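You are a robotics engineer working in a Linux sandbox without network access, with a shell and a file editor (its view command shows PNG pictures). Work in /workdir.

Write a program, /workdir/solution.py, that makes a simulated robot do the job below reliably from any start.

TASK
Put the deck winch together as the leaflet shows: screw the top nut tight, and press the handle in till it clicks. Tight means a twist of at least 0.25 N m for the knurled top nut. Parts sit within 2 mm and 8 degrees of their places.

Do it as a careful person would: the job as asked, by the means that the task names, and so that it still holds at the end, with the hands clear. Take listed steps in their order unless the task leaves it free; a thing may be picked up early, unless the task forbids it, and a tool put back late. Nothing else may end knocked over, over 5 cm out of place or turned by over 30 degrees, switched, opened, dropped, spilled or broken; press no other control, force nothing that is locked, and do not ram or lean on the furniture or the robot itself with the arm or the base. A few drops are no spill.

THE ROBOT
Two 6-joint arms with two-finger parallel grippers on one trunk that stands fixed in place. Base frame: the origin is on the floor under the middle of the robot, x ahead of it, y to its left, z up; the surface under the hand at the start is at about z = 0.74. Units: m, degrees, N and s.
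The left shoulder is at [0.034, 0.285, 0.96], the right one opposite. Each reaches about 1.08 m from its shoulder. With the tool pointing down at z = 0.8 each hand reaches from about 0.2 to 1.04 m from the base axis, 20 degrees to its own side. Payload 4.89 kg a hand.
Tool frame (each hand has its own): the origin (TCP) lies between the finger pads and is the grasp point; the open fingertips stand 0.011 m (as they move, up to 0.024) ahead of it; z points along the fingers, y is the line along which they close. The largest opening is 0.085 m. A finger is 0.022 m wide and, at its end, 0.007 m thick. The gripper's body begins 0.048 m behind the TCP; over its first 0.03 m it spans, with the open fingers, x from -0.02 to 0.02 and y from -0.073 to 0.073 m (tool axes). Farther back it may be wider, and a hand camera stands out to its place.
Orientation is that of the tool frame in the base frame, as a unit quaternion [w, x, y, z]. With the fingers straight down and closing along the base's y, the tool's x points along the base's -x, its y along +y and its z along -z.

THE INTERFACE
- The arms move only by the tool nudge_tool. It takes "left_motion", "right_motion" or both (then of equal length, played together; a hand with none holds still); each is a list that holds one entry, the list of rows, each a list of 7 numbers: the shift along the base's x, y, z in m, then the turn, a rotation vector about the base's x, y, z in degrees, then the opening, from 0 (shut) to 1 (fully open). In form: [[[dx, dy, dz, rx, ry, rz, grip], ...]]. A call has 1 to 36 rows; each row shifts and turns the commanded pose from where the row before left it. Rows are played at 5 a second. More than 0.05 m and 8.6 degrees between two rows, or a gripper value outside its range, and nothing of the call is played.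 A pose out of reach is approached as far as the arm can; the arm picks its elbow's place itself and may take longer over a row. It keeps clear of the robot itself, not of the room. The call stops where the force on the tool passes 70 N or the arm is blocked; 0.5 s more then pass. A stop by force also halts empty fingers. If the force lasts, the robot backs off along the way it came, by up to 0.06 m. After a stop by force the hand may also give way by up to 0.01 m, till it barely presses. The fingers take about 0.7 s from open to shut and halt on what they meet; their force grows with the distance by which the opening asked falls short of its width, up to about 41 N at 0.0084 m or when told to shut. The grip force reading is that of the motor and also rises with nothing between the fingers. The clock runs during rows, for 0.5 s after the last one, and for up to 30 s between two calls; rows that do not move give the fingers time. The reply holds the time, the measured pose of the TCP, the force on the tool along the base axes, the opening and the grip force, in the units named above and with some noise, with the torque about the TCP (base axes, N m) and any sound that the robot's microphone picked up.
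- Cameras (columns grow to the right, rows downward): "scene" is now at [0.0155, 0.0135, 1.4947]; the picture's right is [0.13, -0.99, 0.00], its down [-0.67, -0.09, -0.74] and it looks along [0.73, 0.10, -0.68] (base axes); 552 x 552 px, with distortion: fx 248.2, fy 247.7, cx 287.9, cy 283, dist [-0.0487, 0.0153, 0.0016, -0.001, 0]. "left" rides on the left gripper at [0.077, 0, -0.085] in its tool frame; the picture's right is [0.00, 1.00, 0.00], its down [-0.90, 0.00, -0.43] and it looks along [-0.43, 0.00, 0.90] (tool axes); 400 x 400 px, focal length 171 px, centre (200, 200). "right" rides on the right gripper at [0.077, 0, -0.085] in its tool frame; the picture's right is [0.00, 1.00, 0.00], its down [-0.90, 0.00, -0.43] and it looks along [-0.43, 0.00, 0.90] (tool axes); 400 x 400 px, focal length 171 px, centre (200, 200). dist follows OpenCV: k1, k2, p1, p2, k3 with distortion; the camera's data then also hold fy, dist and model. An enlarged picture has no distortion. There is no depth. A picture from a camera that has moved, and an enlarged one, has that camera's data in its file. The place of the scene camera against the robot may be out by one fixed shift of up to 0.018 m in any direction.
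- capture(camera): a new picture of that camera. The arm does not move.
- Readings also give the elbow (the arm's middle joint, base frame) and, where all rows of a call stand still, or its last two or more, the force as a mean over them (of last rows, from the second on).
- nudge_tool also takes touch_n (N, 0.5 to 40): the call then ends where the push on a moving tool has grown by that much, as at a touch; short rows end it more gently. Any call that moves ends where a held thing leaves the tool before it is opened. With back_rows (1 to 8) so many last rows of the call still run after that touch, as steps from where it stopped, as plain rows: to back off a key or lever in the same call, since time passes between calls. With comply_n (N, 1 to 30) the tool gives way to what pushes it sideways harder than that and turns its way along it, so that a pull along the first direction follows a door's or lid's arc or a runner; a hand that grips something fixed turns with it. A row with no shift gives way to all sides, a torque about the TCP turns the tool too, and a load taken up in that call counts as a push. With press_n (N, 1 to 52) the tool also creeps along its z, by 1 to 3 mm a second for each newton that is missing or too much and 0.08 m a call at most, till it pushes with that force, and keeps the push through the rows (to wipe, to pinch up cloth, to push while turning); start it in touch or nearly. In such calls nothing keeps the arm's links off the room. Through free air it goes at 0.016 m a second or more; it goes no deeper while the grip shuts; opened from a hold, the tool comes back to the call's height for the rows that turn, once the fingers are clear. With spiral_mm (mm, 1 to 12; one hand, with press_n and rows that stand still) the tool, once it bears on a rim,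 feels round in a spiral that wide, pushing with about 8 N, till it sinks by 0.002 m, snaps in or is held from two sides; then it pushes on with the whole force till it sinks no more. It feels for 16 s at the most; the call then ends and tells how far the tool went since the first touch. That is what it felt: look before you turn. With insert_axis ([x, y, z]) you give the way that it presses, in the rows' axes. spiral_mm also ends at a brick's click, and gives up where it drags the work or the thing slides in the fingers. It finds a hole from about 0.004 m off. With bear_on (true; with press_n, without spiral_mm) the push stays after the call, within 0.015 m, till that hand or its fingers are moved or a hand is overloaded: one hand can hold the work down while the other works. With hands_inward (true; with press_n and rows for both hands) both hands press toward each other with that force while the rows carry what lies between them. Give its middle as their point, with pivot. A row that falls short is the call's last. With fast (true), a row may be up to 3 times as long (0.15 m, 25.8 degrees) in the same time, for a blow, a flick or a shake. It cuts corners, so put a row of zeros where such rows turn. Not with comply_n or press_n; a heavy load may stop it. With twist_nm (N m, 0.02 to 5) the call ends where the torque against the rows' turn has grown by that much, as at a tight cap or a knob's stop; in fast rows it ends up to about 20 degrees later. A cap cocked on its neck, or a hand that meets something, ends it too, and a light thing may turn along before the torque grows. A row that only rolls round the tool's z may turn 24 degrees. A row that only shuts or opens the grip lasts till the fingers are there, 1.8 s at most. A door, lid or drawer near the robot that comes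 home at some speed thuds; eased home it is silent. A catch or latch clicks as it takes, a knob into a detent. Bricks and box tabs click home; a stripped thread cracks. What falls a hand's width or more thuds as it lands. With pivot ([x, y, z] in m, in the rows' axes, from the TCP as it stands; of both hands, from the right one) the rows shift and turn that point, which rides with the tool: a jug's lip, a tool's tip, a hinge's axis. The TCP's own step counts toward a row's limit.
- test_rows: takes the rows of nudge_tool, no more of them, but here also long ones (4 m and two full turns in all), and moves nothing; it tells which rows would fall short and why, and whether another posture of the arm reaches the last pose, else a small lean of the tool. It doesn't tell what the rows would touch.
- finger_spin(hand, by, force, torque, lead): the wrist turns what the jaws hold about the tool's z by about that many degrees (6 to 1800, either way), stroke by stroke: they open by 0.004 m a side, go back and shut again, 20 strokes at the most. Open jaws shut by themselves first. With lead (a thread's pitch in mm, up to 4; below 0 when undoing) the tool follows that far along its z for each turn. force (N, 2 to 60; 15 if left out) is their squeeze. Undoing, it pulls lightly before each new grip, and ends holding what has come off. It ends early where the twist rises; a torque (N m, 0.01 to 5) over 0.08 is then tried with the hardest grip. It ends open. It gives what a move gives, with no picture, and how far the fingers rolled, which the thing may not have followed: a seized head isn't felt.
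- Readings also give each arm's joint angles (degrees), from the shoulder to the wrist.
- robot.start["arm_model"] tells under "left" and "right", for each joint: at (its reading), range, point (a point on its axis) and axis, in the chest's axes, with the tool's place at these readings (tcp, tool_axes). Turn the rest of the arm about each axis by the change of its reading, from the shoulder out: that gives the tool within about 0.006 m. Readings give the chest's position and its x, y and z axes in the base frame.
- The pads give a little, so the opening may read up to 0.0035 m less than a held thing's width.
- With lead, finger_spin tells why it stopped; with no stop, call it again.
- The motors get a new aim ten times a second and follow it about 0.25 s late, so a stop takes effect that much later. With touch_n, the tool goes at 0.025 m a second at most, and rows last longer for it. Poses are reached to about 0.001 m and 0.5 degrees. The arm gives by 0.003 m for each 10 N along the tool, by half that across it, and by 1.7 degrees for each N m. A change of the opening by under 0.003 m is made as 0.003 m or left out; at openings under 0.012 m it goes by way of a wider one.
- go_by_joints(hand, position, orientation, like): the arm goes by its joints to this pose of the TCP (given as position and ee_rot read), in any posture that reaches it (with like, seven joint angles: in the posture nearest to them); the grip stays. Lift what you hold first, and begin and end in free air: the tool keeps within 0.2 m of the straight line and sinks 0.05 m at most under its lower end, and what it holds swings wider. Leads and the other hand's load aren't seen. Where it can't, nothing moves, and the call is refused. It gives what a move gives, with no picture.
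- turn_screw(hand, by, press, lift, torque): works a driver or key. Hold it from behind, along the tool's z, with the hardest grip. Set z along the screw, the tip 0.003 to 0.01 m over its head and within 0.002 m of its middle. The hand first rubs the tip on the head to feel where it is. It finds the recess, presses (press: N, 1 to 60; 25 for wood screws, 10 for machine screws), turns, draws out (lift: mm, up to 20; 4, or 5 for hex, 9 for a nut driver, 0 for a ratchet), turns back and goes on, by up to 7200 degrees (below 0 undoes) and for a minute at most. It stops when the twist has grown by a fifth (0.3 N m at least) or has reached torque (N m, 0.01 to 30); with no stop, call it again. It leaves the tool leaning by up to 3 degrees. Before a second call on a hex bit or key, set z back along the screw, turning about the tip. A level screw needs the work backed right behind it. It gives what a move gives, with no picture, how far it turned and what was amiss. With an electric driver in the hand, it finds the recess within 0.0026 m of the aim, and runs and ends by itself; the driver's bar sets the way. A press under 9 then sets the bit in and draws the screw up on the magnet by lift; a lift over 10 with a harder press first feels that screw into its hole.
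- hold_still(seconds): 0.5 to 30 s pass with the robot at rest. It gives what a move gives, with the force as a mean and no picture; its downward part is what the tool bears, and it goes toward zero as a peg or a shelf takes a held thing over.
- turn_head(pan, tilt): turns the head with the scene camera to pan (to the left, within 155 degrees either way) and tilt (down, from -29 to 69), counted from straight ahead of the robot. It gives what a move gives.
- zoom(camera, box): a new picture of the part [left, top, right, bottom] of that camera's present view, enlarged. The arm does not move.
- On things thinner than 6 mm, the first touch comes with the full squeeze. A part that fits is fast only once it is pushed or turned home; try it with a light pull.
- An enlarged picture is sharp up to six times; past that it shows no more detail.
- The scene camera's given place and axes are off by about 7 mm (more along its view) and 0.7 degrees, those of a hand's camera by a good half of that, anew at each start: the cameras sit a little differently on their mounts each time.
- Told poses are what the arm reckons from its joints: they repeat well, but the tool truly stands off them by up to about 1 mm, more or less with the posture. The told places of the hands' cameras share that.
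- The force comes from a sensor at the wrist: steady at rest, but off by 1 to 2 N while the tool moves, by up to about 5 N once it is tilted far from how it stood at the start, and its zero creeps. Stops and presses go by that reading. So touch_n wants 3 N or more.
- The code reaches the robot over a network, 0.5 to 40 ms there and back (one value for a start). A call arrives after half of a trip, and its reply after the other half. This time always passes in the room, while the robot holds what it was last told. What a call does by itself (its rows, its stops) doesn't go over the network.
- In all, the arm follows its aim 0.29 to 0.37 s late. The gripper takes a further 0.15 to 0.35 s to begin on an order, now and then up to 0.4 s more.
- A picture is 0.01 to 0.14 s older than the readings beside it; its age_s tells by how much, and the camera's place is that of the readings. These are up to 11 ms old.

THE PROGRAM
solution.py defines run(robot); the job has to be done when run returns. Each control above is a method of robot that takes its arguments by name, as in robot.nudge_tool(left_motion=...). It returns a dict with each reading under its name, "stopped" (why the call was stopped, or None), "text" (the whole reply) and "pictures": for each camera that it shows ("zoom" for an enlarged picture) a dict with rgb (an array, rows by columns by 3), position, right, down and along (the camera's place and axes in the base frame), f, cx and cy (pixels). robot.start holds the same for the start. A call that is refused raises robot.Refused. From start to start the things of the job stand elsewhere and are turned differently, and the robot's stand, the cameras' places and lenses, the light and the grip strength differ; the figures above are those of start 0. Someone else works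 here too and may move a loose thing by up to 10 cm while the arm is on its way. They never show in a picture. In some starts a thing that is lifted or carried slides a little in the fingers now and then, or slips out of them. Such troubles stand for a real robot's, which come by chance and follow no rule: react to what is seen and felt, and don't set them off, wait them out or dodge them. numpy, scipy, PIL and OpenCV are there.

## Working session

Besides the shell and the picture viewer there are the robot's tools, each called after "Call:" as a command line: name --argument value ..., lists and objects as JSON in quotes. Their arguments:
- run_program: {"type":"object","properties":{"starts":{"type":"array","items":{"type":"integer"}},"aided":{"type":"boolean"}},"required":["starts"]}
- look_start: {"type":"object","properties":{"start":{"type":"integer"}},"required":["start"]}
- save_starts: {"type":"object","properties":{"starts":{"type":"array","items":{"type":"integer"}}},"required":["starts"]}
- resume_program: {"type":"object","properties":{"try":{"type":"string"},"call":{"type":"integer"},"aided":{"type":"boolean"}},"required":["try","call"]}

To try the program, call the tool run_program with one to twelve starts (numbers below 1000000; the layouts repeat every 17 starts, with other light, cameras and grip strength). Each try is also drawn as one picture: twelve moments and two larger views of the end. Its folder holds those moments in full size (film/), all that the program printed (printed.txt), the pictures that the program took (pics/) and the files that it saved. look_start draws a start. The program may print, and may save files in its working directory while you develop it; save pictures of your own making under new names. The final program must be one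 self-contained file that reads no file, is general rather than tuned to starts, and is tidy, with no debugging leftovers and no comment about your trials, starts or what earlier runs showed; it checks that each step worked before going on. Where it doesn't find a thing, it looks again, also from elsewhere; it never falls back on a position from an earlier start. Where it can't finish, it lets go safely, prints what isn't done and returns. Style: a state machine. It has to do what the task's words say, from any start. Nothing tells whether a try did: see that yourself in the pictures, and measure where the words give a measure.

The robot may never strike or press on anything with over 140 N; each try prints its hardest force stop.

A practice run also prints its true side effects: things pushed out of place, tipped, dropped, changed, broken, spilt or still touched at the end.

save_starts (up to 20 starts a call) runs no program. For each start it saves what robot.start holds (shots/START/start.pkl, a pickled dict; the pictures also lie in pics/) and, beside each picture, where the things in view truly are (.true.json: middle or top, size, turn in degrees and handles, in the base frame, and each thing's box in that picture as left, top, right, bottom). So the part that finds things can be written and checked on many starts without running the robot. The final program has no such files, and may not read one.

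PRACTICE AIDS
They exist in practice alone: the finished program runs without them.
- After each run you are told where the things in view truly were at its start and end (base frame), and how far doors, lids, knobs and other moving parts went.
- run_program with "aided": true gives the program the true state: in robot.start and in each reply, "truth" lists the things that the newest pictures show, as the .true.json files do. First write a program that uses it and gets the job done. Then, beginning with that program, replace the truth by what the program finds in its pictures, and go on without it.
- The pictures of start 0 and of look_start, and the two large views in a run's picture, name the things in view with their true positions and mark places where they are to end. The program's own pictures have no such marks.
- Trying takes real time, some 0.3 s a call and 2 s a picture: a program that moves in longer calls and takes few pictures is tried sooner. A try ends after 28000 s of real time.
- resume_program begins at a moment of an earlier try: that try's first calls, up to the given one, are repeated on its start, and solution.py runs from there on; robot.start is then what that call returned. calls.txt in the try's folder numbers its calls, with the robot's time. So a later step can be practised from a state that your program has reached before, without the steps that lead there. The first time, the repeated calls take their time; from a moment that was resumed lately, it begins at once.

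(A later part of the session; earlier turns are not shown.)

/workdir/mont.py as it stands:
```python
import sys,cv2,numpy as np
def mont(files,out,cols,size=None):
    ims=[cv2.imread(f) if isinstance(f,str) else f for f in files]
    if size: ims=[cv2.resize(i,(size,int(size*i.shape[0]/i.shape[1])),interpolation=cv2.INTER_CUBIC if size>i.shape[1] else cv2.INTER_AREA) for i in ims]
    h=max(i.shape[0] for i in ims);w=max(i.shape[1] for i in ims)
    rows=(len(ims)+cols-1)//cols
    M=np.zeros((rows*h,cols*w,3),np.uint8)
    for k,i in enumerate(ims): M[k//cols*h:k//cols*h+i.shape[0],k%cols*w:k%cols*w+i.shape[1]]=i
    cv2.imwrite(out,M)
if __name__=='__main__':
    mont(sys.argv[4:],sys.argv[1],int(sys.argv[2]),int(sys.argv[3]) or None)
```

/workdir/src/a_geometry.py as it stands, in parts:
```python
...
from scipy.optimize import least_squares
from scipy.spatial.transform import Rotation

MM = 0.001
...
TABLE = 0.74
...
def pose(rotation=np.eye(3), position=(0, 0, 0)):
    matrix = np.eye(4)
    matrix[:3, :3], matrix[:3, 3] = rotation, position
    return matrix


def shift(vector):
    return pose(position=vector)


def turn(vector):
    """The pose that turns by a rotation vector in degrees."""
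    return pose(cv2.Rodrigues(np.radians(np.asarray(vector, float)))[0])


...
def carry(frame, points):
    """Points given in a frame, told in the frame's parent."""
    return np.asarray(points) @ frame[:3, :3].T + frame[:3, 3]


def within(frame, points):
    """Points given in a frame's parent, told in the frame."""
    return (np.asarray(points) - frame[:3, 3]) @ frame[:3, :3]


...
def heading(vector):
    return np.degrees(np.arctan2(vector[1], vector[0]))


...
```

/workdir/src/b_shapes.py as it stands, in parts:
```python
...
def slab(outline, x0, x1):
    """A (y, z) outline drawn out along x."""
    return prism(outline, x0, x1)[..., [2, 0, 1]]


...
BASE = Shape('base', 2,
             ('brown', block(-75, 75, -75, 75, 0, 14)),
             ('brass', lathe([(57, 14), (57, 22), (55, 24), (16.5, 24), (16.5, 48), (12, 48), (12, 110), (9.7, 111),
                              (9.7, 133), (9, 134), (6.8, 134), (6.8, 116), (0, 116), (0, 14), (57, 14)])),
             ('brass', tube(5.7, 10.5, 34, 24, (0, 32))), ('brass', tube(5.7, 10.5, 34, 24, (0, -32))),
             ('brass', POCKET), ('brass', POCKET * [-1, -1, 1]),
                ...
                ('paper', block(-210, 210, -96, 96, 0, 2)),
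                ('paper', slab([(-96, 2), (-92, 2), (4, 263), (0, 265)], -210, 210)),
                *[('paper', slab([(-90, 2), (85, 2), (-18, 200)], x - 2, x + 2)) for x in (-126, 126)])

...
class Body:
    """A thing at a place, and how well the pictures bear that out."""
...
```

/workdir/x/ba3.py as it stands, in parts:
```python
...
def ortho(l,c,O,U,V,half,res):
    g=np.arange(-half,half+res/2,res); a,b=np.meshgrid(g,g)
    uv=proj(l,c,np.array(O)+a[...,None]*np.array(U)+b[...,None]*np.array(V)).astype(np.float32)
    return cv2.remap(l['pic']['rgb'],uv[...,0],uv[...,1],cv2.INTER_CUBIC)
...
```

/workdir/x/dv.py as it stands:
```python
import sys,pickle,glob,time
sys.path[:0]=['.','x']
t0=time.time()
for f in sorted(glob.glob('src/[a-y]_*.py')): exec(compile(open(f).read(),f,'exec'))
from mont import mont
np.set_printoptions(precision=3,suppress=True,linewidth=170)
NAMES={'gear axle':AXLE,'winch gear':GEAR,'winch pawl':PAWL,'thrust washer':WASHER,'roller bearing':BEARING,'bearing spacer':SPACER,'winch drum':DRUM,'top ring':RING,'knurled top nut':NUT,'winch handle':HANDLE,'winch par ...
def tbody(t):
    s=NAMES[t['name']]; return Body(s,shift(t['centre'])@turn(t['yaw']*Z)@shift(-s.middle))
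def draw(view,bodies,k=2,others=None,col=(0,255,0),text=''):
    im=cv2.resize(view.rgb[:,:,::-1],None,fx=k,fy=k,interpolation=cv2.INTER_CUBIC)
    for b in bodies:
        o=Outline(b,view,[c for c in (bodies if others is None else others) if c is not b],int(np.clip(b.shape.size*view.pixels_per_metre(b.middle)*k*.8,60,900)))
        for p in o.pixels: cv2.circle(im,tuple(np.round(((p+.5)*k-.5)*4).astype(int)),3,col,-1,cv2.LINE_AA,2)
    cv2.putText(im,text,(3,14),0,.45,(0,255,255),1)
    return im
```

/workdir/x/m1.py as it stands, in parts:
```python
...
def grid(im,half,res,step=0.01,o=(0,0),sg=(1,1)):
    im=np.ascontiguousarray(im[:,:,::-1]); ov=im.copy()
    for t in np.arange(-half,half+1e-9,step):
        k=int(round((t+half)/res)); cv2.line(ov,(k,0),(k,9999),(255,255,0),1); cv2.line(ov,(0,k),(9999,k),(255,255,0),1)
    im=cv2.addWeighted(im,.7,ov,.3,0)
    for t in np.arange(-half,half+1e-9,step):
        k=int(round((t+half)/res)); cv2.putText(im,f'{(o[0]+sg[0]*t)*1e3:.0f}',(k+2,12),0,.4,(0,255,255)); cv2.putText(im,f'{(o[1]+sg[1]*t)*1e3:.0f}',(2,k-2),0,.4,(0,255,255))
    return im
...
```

View /workdir/v/a.png

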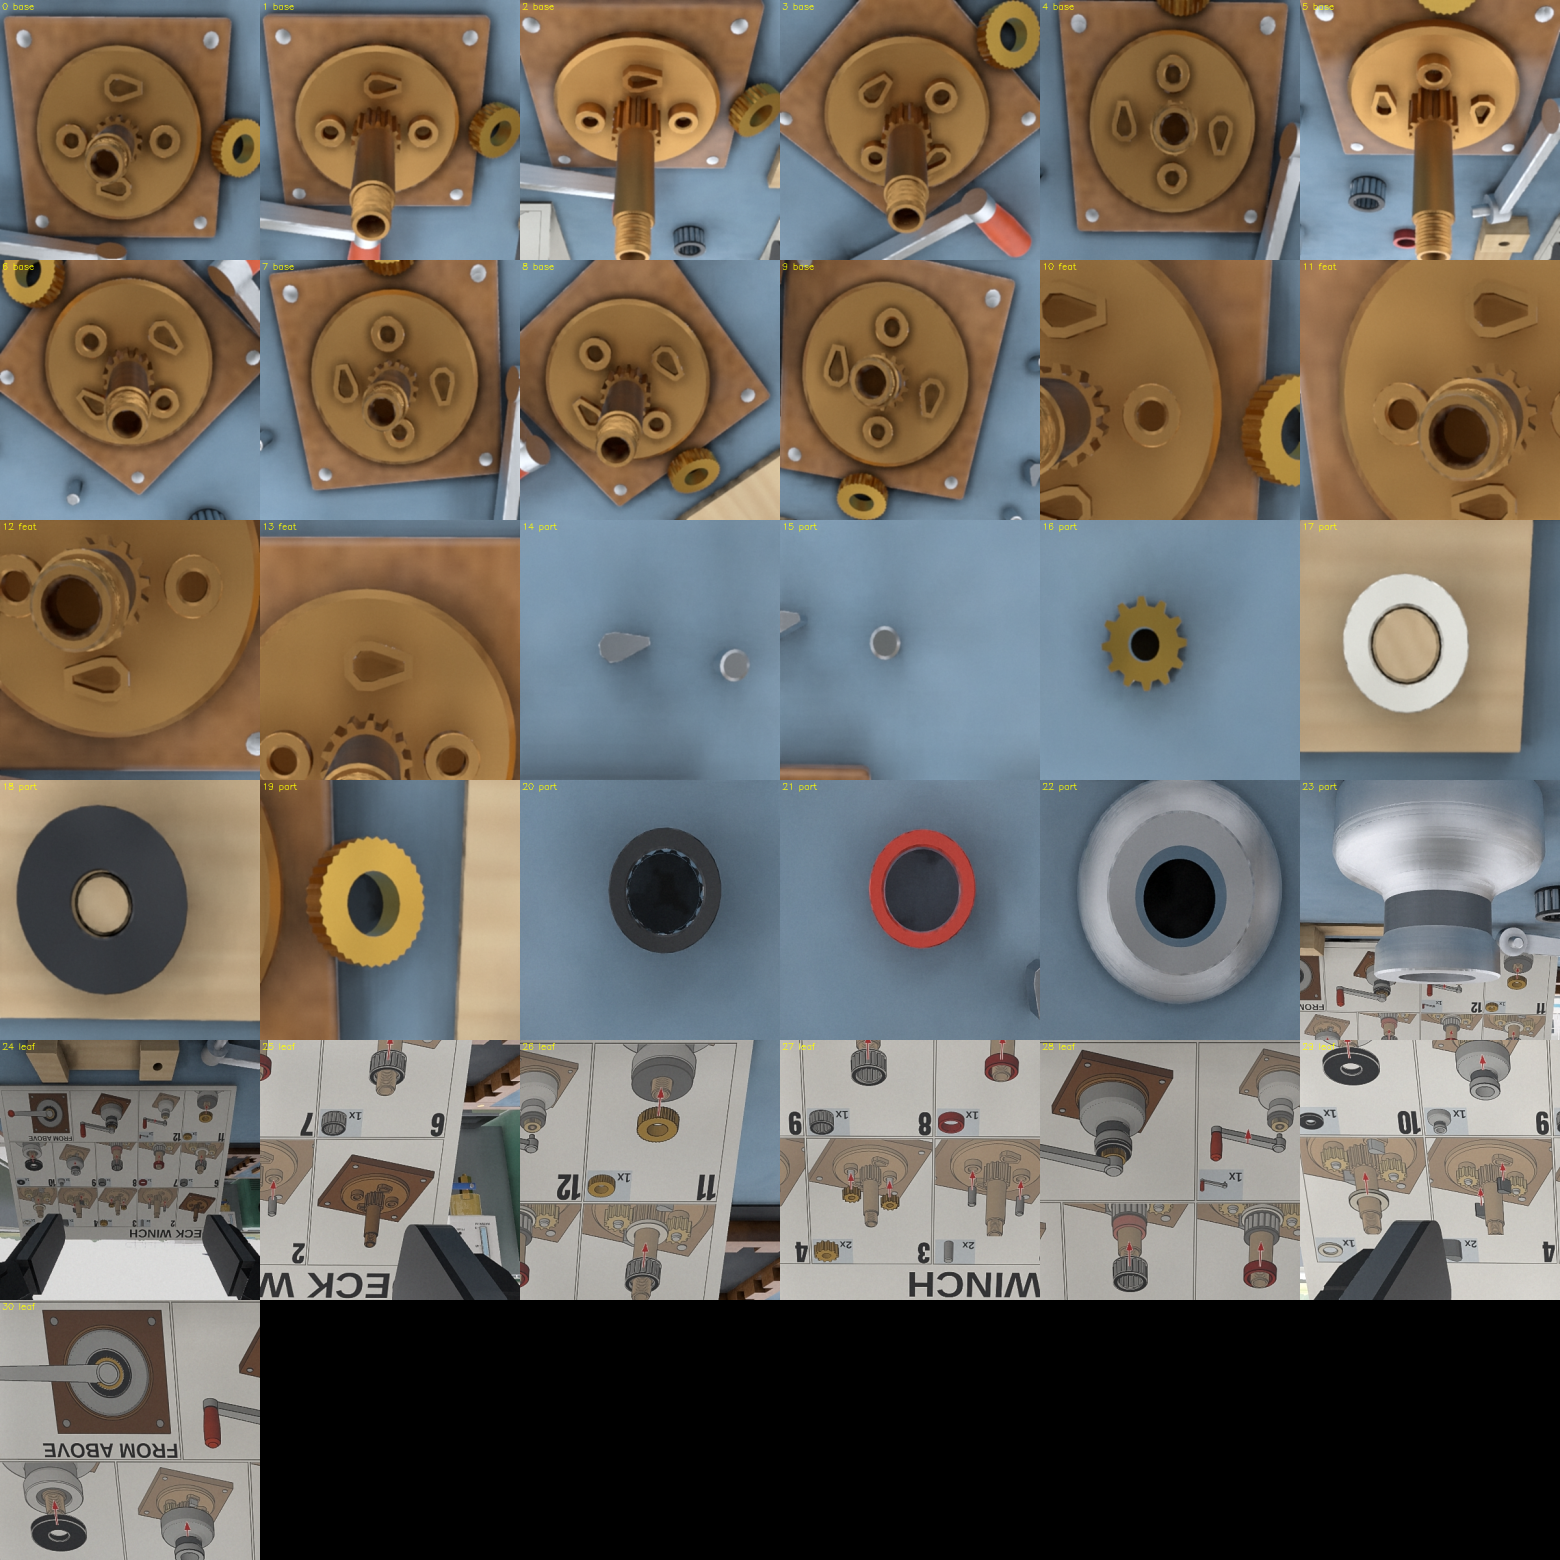

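```bash
cd /workdir && cat x/e2.py x/m2.py x/m3.py; python - <<'E'
import pickle
L=pickle.load(open('runs/005_start17/log.pkl','rb'))
for i,l in enumerate(L): print(i,l['tag'],l['h'],l['read']['left_gripper_width'],l['read']['right_gripper_width'],l['read']['left_position'],l['read']['left_ee_rot'],l['read']['right_position'],l['read']['right_ee_rot'])
E
```

```text
def run(robot):
    x=X(robot)
    P=np.array([.55,.12,.95])
    x.go('left',P,ori(0))
    x.go('right',[.55,-.35,1.1],ori(90,30))
    C=P+[0,0,.06]
    x.view('right',C,90,89,.45,25)
    for yaw,g in[(0,1),(0,0),(90,0),(90,.15),(90,.35),(90,.5),(90,.75),(90,1)]:
        x.go('left',P,ori(yaw),g); x.nudge('left',[[0]*6+[g]]*5); x.rep('left',(yaw,g))
        x.shot('right',C,.2,'grip')
    x.shot('right',C+[0,0,.1],.5,'arm')
    x.go('left',P,ori(0)); x.shot('right',C+[0,0,.1],.5,'arm')
    x.shot('scene',C+[0,0,.1],.5,'arm')
    for g in(1,.4,.12,0):
        x.go('left',g=g); x.nudge('left',[[0]*6+[g]]*3); x.shot('left',P-[0,0,.01],.04+.07*g,'own')
    # does a call start from the commanded or the measured pose?
    for i in range(10): x.nudge('left',[[0.0002,0,0,0,0,0,0]]); x.rep('left','creep')
    for i in range(4): x.nudge('left',[[0,0,0,0,0,0,0]]); x.rep('left','still')
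    x.nudge('left',[[0.05,0,0,0,0,0,0]]); x.rep('left','big')
    for i in range(3): x.nudge('left',[[0,0,0,0,0,0,0]]); x.rep('left','still')
    x.go('left',[.55,.1,.78],ori(0)); x.rep('left')
    for g in(0,.15,.5,1):
        x.go('left',[.55,.1,.775],ori(0),g); x.nudge('left',[[0]*6+[g]]*5)
        x.nudge('left',[[0,0,-.001,0,0,0,g]]*30,touch_n=4); x.rep('left','touch')
        x.nudge('left',[[0]*6+[g]]*3); x.rep('left','after')
        x.nudge('left',[[0,0,.01,0,0,0,g]]); x.rep('left','up 10')
    print(robot.test_rows(left_motion=[[[.1,0,.0,0,0,0,1]]*6])['text'])
    x.go('left',[.55,.1,.9])
    z=robot.zoom(camera='left',box=[0,0,400,200]); print(z['text'],{k:(v if k!='rgb' else v.shape) for k,v in z['pictures']['zoom'].items()})
    x.save()
import ba3
from ba3 import *
from m1 import grid
ba3.SC[:,2]=.0147
L=pickle.load(open('runs/004_start0/log.pkl','rb'))
x=calib(L[:10],np.array([790,0,740,0.]),8); c=x[4:]; B=x[:3]*MM; z0=B[2]; print(x)
def top(i,uv,h,half,yaw=0,step=.002):
    P=back(L[i],c,uv,z0+h*MM); R=turn(yaw*Z)[:3,:3]
    return grid(ortho(L[i],c,P,R@X,-R@Y,half,half/250),half,half/250,step,sg=(1,-1))
def at(i,P,half,step=.002):
    return grid(ortho(L[i],c,B+np.array(P)*MM,X,-Y,half,half/250),half,half/250,step,o=np.array(P)*MM,sg=(1,-1))
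ims=[top(14,[161,192],20,.012,99),top(15,[161,188],28,.008,0,.001),top(16,[161,190],14,.016),top(17,[163,190],25.5,.024,0,.003),top(18,[158,188],29,.03,0,.003),
 at(13,[-32,4,31],.014),at(12,[32,-4,31],.014),at(5,[-32,4,31],.014),at(2,[-32,4,31],.014),at(10,[0,32,33],.012),at(2,[0,32,33],.012),at(1,[0,0,134],.012)]
mont(ims,'v/a.png',4)
import ba3
from ba3 import *
from m1 import grid
L=pickle.load(open('runs/007_start13/log.pkl','rb'))
x=calib(L[:6],np.array([690,-50,740,0.]),8,1); c=x[4:]; B=x[:3]*MM; z0=B[2]
T={t['name']:t for l in L for t in l['truth']}
H=np.array(T['winch handle']['centre']); u=turn(97*Z)[:3,0]; w=np.cross(u,Z); w=unit(w+Z*.035)
O=H-.077*u-.0515*w
def at(i,P,U,V,o,half,step): return grid(ortho(L[i],c,P+U*o[0]+V*o[1],U,-V,half,half/300),half,half/300,step,o=o,sg=(1,-1))
D=np.array(T['winch drum']['centre'])-.044*Z
mont([at(6,O,u,w,(.08,.05),.1,.01),at(7,O,u,w,(.005,.02),.025,.005),at(8,O,u,w,(.155,.06),.05,.005),at(9,O+.025*w,u,Z,(.08,0),.1,.01),at(10,O,u,Z,(0,0),.03,.005),at(11,D,Y,Z,(0,.04),.06,.01)],'v/a.png',3)
0 grip right 0.0851 0.0851 [0.55, 0.12, 0.9503] [0.0, 0.0, 1.0, 0.0] [0.5507, -0.2432, 1.0902] [0.49, -0.508, 0.511, 0.491]
1 grip right 0.0 0.0851 [0.5496, 0.12, 0.9492] [-0.001, 0.0, 1.0, 0.0] [0.5506, -0.2433, 1.0902] [0.491, -0.507, 0.511, 0.491]
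2 grip right 0.0 0.0851 [0.5497, 0.1201, 0.9514] [0.001, 0.708, -0.707, -0.001] [0.5505, -0.2433, 1.0902] [0.491, -0.507, 0.511, 0.491]
3 grip right 0.0128 0.0851 [0.5505, 0.1199, 0.9493] [0.001, 0.708, -0.707, -0.001] [0.5506, -0.2433, 1.0902] [0.491, -0.507, 0.511, 0.491]
4 grip right 0.0301 0.0851 [0.5495, 0.1198, 0.9503] [-0.002, 0.708, -0.706, 0.002] [0.5505, -0.2433, 1.0902] [0.491, -0.507, 0.511, 0.491]
5 grip right 0.0429 0.0851 [0.5504, 0.1198, 0.9504] [-0.001, -0.705, 0.71, 0.001] [0.5505, -0.2433, 1.0902] [0.491, -0.507, 0.511, 0.491]
6 grip right 0.064 0.0851 [0.5495, 0.1199, 0.9492] [0.001, 0.708, -0.707, -0.001] [0.5506, -0.2433, 1.0902] [0.491, -0.507, 0.511, 0.491]
7 grip right 0.0848 0.0851 [0.5504, 0.12, 0.9503] [-0.002, 0.708, -0.707, 0.003] [0.5505, -0.2433, 1.0902] [0.491, -0.507, 0.511, 0.491]
8 arm right 0.0848 0.0851 [0.5504, 0.12, 0.9503] [-0.002, 0.708, -0.707, 0.003] [0.5505, -0.2433, 1.0902] [0.491, -0.507, 0.511, 0.491]
9 arm right 0.0848 0.0851 [0.5501, 0.1205, 0.9501] [0.003, 0.001, 1.0, -0.001] [0.5505, -0.2433, 1.0902] [0.491, -0.507, 0.511, 0.491]
10 arm scene 0.0848 0.0851 [0.5501, 0.1205, 0.9501] [0.003, 0.001, 1.0, -0.001] [0.5505, -0.2433, 1.0902] [0.491, -0.507, 0.511, 0.491]
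11 own left 0.0848 0.0851 [0.55, 0.1206, 0.9501] [0.003, -0.001, 1.0, -0.001] [0.5506, -0.2433, 1.0902] [0.491, -0.507, 0.511, 0.491]
12 own left 0.0339 0.0851 [0.5501, 0.1206, 0.9501] [0.003, -0.001, 1.0, -0.001] [0.5506, -0.2433, 1.0902] [0.491, -0.507, 0.511, 0.491]
13 own left 0.0099 0.0851 [0.55, 0.1206, 0.9501] [0.003, -0.001, 1.0, -0.001] [0.5505, -0.2432, 1.0902] [0.49, -0.508, 0.511, 0.491]
14 own left 0.0 0.0851 [0.55, 0.1205, 0.9501] [0.003, -0.001, 1.0, -0.001] [0.5506, -0.2433, 1.0902] [0.491, -0.507, 0.511, 0.491]
```

```bash
cd /workdir && cat > x/m5.py <<'E'
import ba3
from ba3 import *
from m1 import grid
L=pickle.load(open('runs/005_start17/log.pkl','rb'))
c=np.zeros(6)
ims=[]
for i in (1,2,3,4,5,7):
    P=np.array(L[i]['read']['left_position'])
    ims.append(grid(ortho(L[i],c,P+.06*Z,X,-Z,.1,.1/280),.1,.1/280,.01,o=(0,-.06),sg=(1,1)))
mont(ims,'v/a.png',3)
ims=[]
for i in (8,9):
    P=np.array(L[i]['read']['left_position'])
    ims.append(grid(ortho(L[i],c,P+.18*Z,X,-Z,.24,.24/350),.24,.24/350,.02,o=(0,-.18),sg=(1,1)))
mont(ims,'v/b.png',2)
E
python x/m5.py
```

```text
(no output)
```

View /workdir/v/a.png

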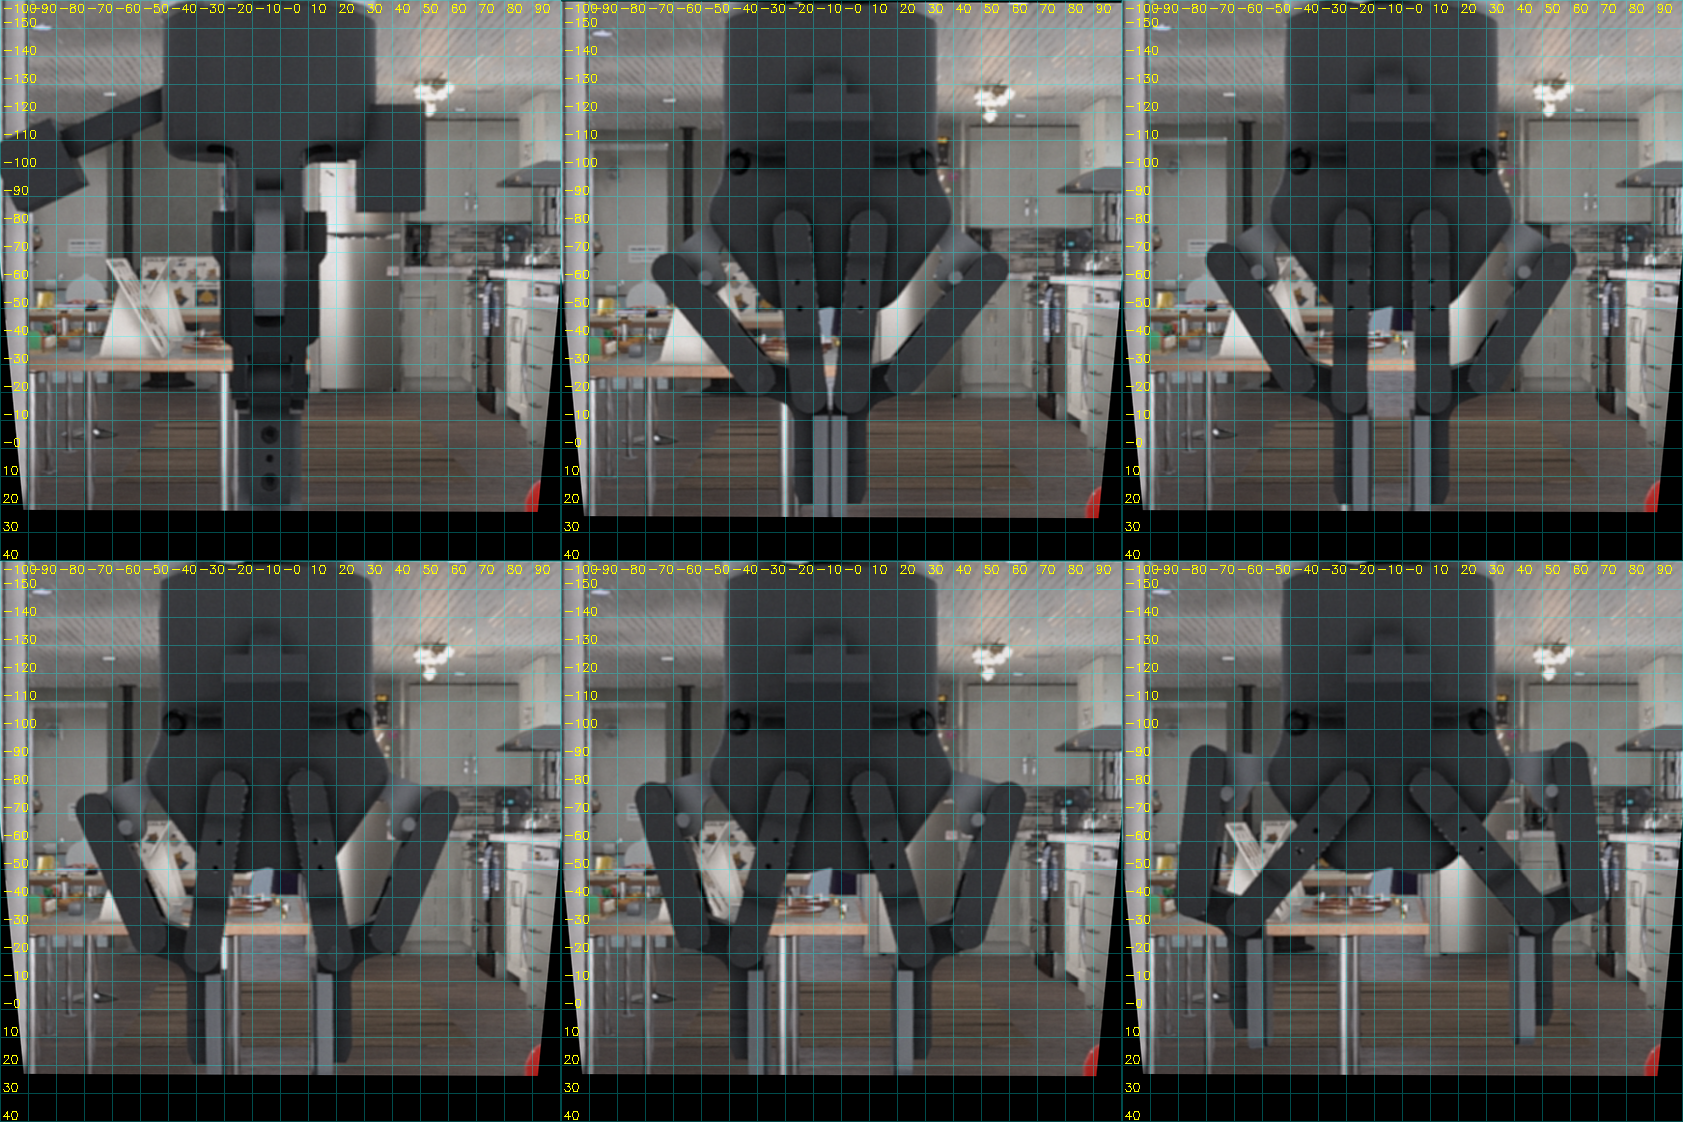

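View /workdir/v/b.png

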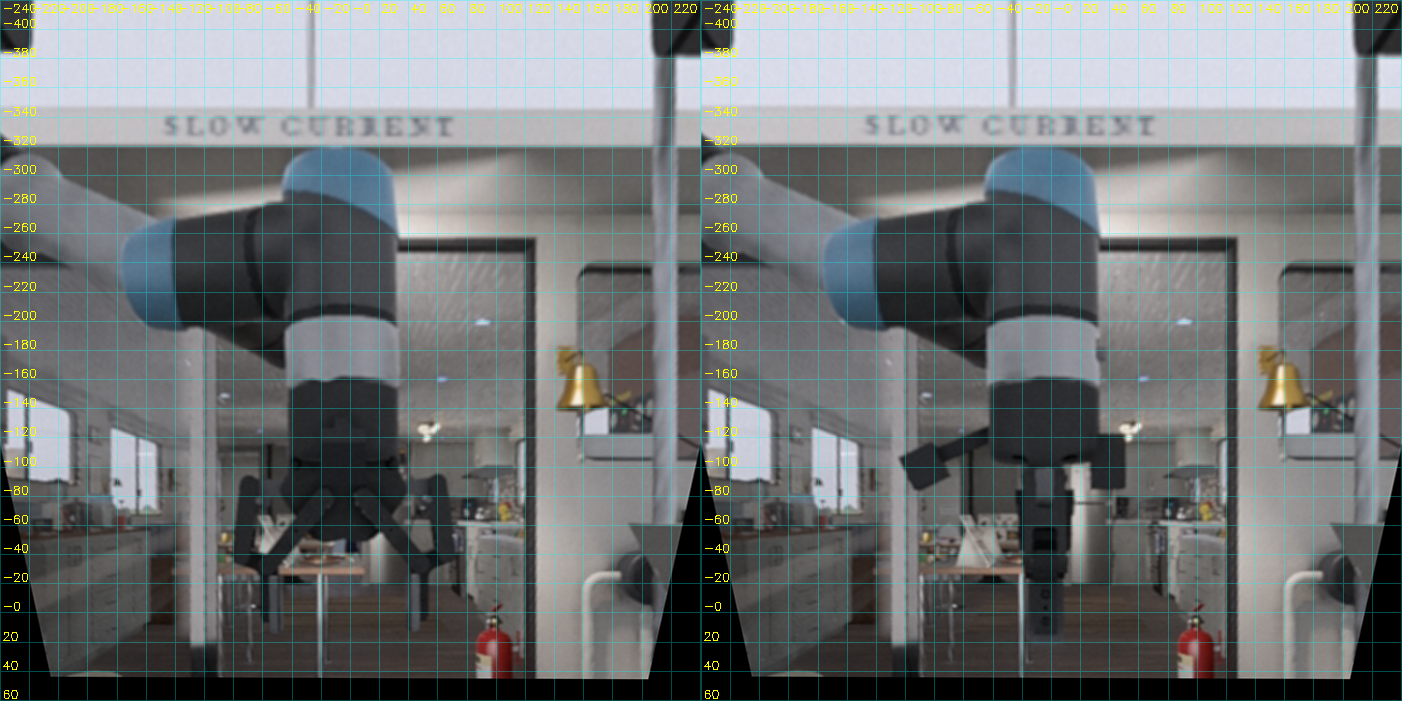

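```bash
cd /workdir && python - <<'E'
import pickle,cv2
from mont import mont
ims=[]
for s in (0,1,8):
    L=pickle.load(open(f'runs/006_start{s}/log.pkl','rb'))
    ims+=[l['pic']['rgb'][:,:,::-1] for l in L if l['tag']=='scene'][:2]
    print([l['tag'] for l in L])
mont(ims[0::2]+ims[1::2],'v/a.png',3)
E
cat x/e3.py
```

```text
['scene', 'scene', 'tile', 'tile', 'tile', 'tile', 'cal', 'cal', 'cal', 'cal', 'cal', 'cal', 'gear axle', 'winch pawl', 'knurled top nut', 'knurled top nut', 'tile', 'tile', 'tile', 'tile', 'cal', 'cal', 'cal', 'cal', 'cal', 'cal', 'gear axle', 'winch pawl', 'winch handle', 'winch handle']
['scene', 'scene', 'tile', 'tile', 'tile', 'tile', 'cal', 'cal', 'cal', 'cal', 'cal', 'cal', 'gear axle', 'knurled top nut', 'knurled top nut', 'tile', 'tile', 'tile', 'tile', 'cal', 'cal', 'cal', 'cal', 'cal', 'cal', 'gear axle', 'winch pawl', 'winch pawl', 'winch handle', 'winch handle']
['scene', 'scene', 'tile', 'tile', 'tile', 'tile', 'cal', 'cal', 'cal', 'cal', 'cal', 'cal', 'winch pawl', 'gear axle', 'knurled top nut', 'knurled top nut', 'gear axle', 'winch pawl', 'tile', 'tile', 'tile', 'tile', 'cal', 'cal', 'cal', 'cal', 'cal', 'cal', 'winch handle', 'winch handle']
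def run(robot):
    x=X(robot); t0=time.time()
    T={}
    def add():
        for t in x.truth: T[(t['name'],tuple(t['centre']))]=t
    add()
    w=x.find('thrust washer')[0]['centre']; B=[w[0]-.068,w[1]-.267,.77]
    x.go('left',[.4,.47,1.1]); x.go('right',[.4,-.47,1.1])
    x.shot('scene',[B[0],B[1],.78],1.2,'scene'); add()
    x.shot('scene',B,.4,'scene'); add()
    for h,s in(('left',1),('right',-1)):
        for dx,dy in[(-.15,.38),(.1,.38),(.1,.12),(-.15,.12)]:
            P=[B[0]+dx,B[1]+s*dy,.75]
            x.view(h,P,0,0,.44,25 if dx<0 else 18); x.shot(h,P,.38,'tile'); add()
        for yaw,lean,d,off in [(0,0,.36,25),(0,30,.27,5),(-90,25,.28,5),(-160,0,.29,12),(-50,-20,.34,5),(80,10,.28,10)]:
            x.view(h,B,s*yaw,lean,d,off); x.shot(h,B,0.23,'cal')
        x.go(h,[.65,s*.2,1.05],ori(0))
        for t in list(T.values()):
            P=t['centre']
            if t['name'] in('winch handle','knurled top nut','winch pawl','gear axle') and (P[1]>0)==(s>0):
                big=t['name']=='winch handle'
                x.view(h,P,0,0,.33 if big else .28,20); x.shot(h,P,.26 if big else .05,t['name'])
                if big:
                    x.view(h,P,0,15,.33,0); x.shot(h,P,.26,t['name'])
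                if 'nut' in t['name']:
                    x.view(h,P,0,10,.33,0); x.shot(h,P,.05,t['name'])
        x.go(h,[.4,s*.47,1.1],ori(0))
    x.log[0]['all']=list(T.values()); x.log[0]['start']=robot.start
    x.save(); print(time.time()-t0)
```

View /workdir/v/a.png

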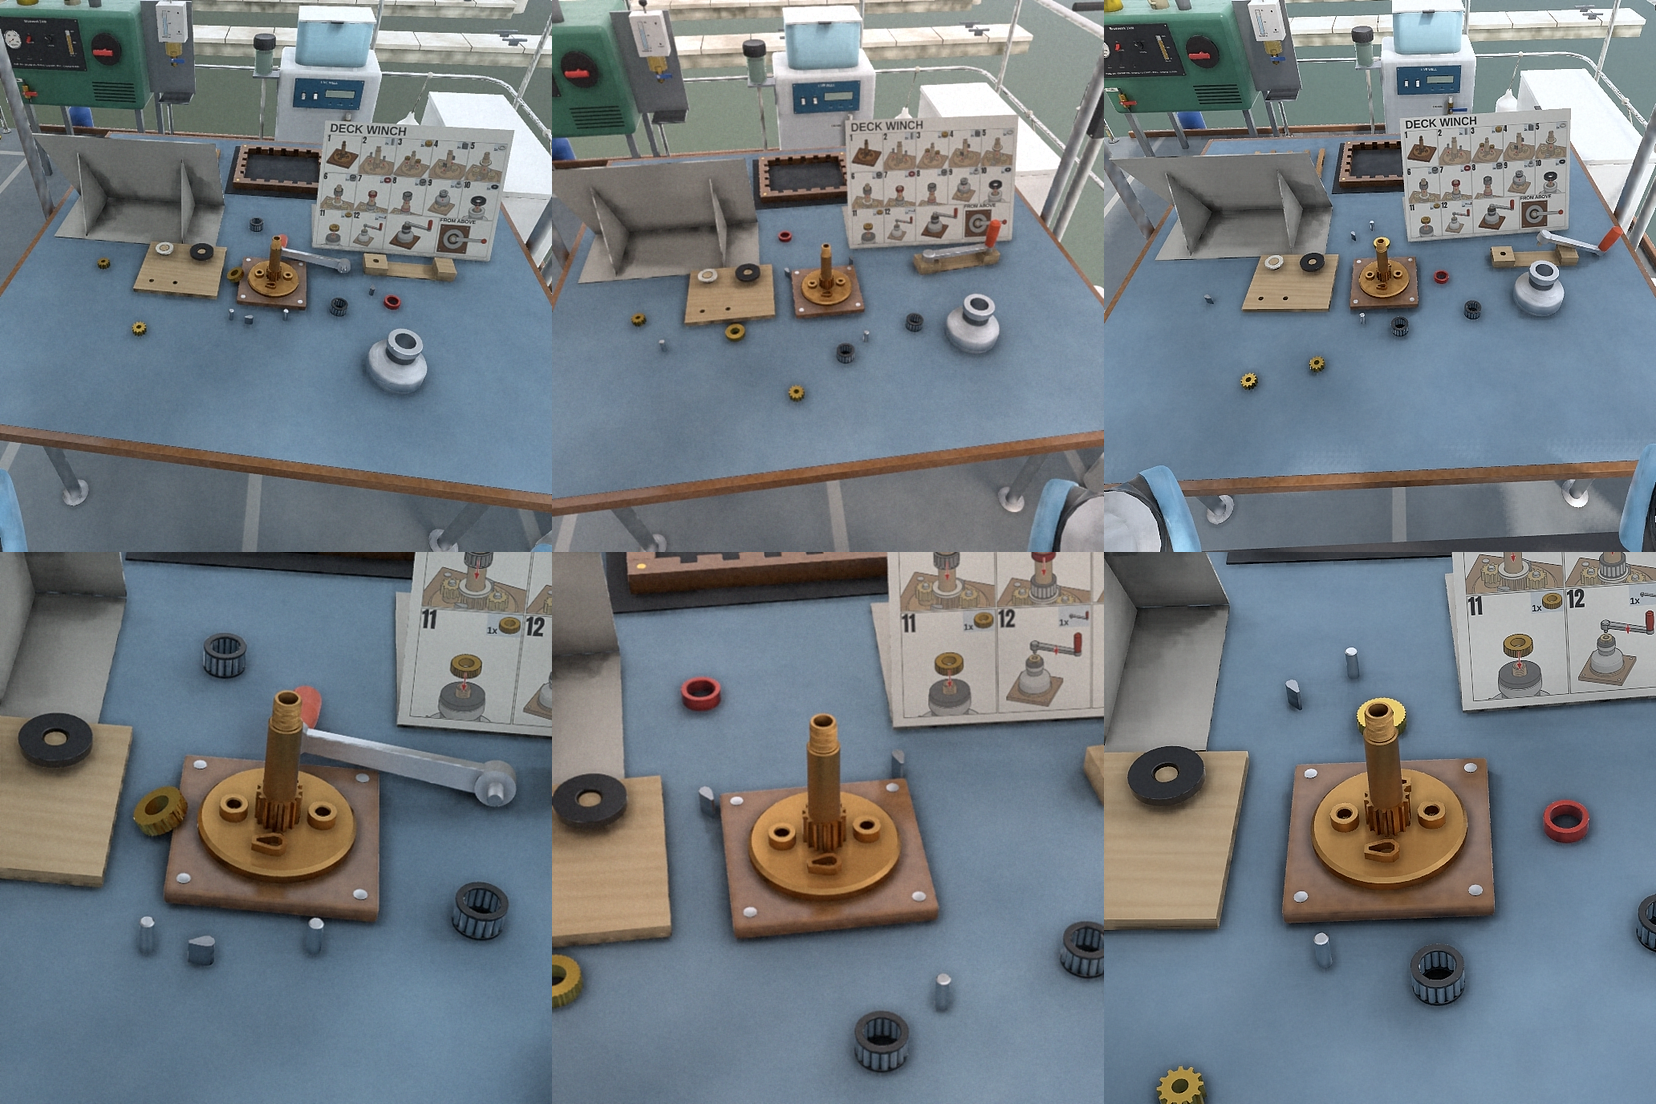

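```bash
cd /workdir && python - <<'E'
import re
s=open('src/a_geometry.py').read()
s=s.replace("from scipy.spatial.transform import Rotation","from scipy.spatial import KDTree\nfrom scipy.spatial.transform import Rotation")
open('src/a_geometry.py','w').write(s)
s=open('src/b_shapes.py').read()
s=s.replace("slab([(-96, 2), (-92, 2), (4, 263), (0, 265)]","slab([(-96, 2), (-92, 2), (54, 263), (50, 265)]").replace("(85, 2), (-18, 200)]","(85, 2), (20, 200)]")
open('src/b_shapes.py','w').write(s)
E
cat > src/d_reach.py <<'E'
# ---------------------------------------------------------------- reach and clearance

WIDEST = 0.085
JOINT_LIMITS = np.array([(-100, 100), (-60, 100), (15, 150), (-40, 190), (35, 145), (-168, 168)]).T


def links(joints, side):
    """The frames of the elbow, the first and the last wrist joint, and the tool."""
    pan, lift, bend, pitch, sway, roll = joints
    elbow = shift([0.06, 0.42 * side, 0.96]) @ turn(-side * pan * Z) @ turn(lift * Y) @ shift(0.425 * Z)
    wrist = elbow @ turn(bend * Y) @ shift(0.392 * Z) @ turn(-pitch * Y)
    flange = wrist @ shift([0.1, -0.134 * side, 0]) @ turn(side * (sway - 90) * X) @ turn(side * roll * Z)
    return elbow, wrist, flange, flange @ turn(180 * Y) @ shift(0.242 * Z)


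def solve(tool, side):
    """The joint angles that bring the tool to a pose; out of reach, the elbow comes out straight."""
    x, y, z = carry(tool, -0.242 * Z) - [0.06, 0.42 * side, 0.96]
    out = np.sqrt(max(x * x + y * y - 0.134 ** 2, 0))
    pan = heading([x, y]) + heading([out, 0.134 * side])
    hand = turn(-pan * Z)[:3, :3] @ tool[:3, :3] * [-1, 1, -1]
    dip = np.arctan2(hand[0, 2], hand[2, 2])
    out, z = out - 0.1 * np.cos(dip), z + 0.1 * np.sin(dip)
    bend = np.arccos(np.clip((out * out + z * z - 0.425 ** 2 - 0.392 ** 2) / (2 * 0.425 * 0.392), -1, 1))
    lift = np.arctan2(out, z) - np.arctan2(0.392 * np.sin(bend), 0.425 + 0.392 * np.cos(bend))
    sway, roll = np.arcsin(np.clip(-hand[1, 2], -1, 1)), np.arctan2(hand[1, 0], hand[1, 1])
    return np.degrees([-side * np.radians(pan), lift, bend, lift + bend - dip, np.pi / 2 + side * sway, side * roll])


def in_limits(joints):
    return bool(((joints > JOINT_LIMITS[0]) & (joints < JOINT_LIMITS[1])).all())


def fingertip(opening):
    """How far the fingertips stand ahead of the TCP."""
    return np.sqrt(0.05715 ** 2 - (opening / 2 - 0.0064) ** 2) - 0.03345


def hand_boxes(opening):
    """The hand as boxes in the tool frame, each given by its low and its high corner."""
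    half, tip = opening / 2 / MM, fingertip(opening) / MM
    finger = [(-11, 11, half, half + 7.5, tip - 38, tip), (-12, 12, half, half + 13.5, tip - 45, tip - 6),
              (-18, 18, half, half + 31, tip - 62, tip - 39), (-20, 20, 0.6 * half + 1.5, max(half + 31, 69), -95, tip - 55)]
    boxes = finger + [(x0, x1, -y1, -y0, z0, z1) for x0, x1, y0, y1, z0, z1 in finger] + [
        (-20, 20, -42, 42, -100, -48), (-38, 38, -38, 38, -170, -98), (-57, -30, -15, 15, -120, -80),
        (65, 101, -16, 16, -116, -80), (38, 75, -16, 16, -126, -100)]
    return np.array(boxes).reshape(-1, 3, 2).transpose(0, 2, 1) * MM


def skeleton(joints, side):
    """Points along the forearm and the wrist, whose skin lies some 0.05 m from them."""
    elbow, wrist, flange, tool = links(joints, side)
    bones = [(elbow[:3, 3], wrist[:3, 3]), carry(wrist, [0.02 * side * Y, -0.134 * side * Y]),
             (carry(wrist, [-0.01, -0.134 * side, 0]), flange[:3, 3]), carry(tool, [-0.265 * Z, -0.19 * Z])]
    return np.concatenate([np.linspace(*bone, count) for bone, count in zip(bones, (9, 5, 4, 3))])


class Clutter:
    """The things that an arm has to keep clear of."""
    HORIZON = 0.04

    def __init__(self, bodies, other_arm):
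        points = np.concatenate([body.points for body in bodies] + [[9 * Z]])
        self.points = points[points[:, 2] > TABLE + 0.5 * MM]
        self.tree, self.other_arm = KDTree(self.points), KDTree(other_arm)

    def hand_gap(self, tool, opening):
        boxes = hand_boxes(opening)
        lowest = tool[2, 3] + (boxes * tool[2, :3]).min(1).sum(1).min()
        near = within(tool, self.points[self.tree.query_ball_point(carry(tool, -0.07 * Z), 0.12 + self.HORIZON)])
        near = np.ascontiguousarray(near.T, np.float32)
        gaps = [np.maximum(low[:, None] - near, near - high[:, None]).max(0).min(initial=self.HORIZON)
                for low, high in np.float32(boxes)]
        return min(*gaps, lowest - TABLE)

    def arm_gap(self, joints, side):
        bones, tool = skeleton(joints, side), links(joints, side)[-1]
        extremes = np.r_[bones, carry(tool, [(0, 0, 0), (0.06, 0, -0.1), (0, 0.03, -0.06), (0, -0.03, -0.06)])]
        fence = ([1.15, 0.66] - abs(extremes[9:, :2])).min()
        return min(self.tree.query(bones, distance_upper_bound=0.1)[0].min(), fence,
                   self.other_arm.query(extremes)[0].min() - 0.11) - 0.05

    def body_gap(self, body):
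        points = body.points[::len(body.points) // 400 + 1]
        return min(self.tree.query(points, distance_upper_bound=self.HORIZON)[0].min(), points[:, 2].min() - TABLE)


E
python - <<'E'
exec(open('/workdir/x/dv.py').read())
L=pickle.load(open('runs/006_start8/log.pkl','rb'))
for l in L[2::3]:
    h=l['h'];r=l['read'];s=1 if h=='left' else -1
    T=pose(Rotation.from_quat(r[h+'_ee_rot'],scalar_first=True).as_matrix(),r[h+'_position'])
    print(solve(T,s),np.delete(r[h+'_joint angles'],2), abs(links(solve(T,s),s)[-1]-T).max())
B=[tbody(t) for t in L[0]['all'] if t['name'] in NAMES]+[Body(BASE,shift([.69,.05,.74]))]
t=time.time();C=Clutter(B,np.zeros((1,3)));print(len(C.points),time.time()-t)
T=shift([.69,.05+.032,.81])@turn(90*Z)@turn(180*Y)
for f in (lambda:solve(T,1),lambda:C.hand_gap(T,.02),lambda:C.arm_gap(solve(T,1),1),lambda:C.body_gap(B[0])):
    t=time.time()
    for i in range(20): r=f()
    print(r,(time.time()-t)/20)
print(time.time()-t0)
E
```

```text
[-14.695   5.357  90.013  95.511  90.081 -14.924] [-14.7   5.4  89.9  95.4  90.1 -14.8] 5.551115123125783e-16
[12.036 13.417 80.556 93.772 89.84  12.379] [12.1 13.5 80.5 93.7 89.9 12.4] 2.220446049250313e-16
[  4.062  27.585  93.066 122.868  65.024 -85.198] [  4.1  27.6  93.1 122.8  65.  -85.2] 5.551115123125783e-16
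[ 25.832  38.628  65.527 101.502  99.498 105.707] [ 25.8  38.6  65.5 101.5  99.4 105.7] 2.220446049250313e-16
[15.242 66.448 15.89  82.288 89.749 15.356] [15.3 66.3 16.2 82.5 89.8 15.3] 5.551115123125783e-16
[10.281 67.748 12.7   80.222 89.958 10.74 ] [10.3 67.7 12.9 80.4 90.  10.7] 2.8622937353617317e-16
[15.493 53.061 17.897 70.896 90.221 15.837] [15.5 53.1 17.8 70.8 90.2 15.8] 2.3332030751888055e-16
[ 36.432  29.885 100.662 155.796 107.274  32.298] [ 36.4  29.9 100.7 155.8 107.3  32.3] 4.0896105946153227e-16
[ 30.338  66.6     5.087  57.679  98.617 -42.758] [ 30.3  66.3   5.6  57.9  98.6 -42.7] 2.220446049250313e-16
[-13.729   8.757 109.384 132.813  86.56  -13.402] [-13.8   8.8 109.4 132.8  86.5 -13.4] 4.440892098500626e-16
92285 0.04537487030029297
[ 17.411  41.565  83.64  125.205  90.    107.411] 5.080699920654297e-05
0.0018257126 0.0021335721015930177
0.3511332445226119 0.00046164989471435546
0.0 0.00020177364349365233
2.003594160079956
```

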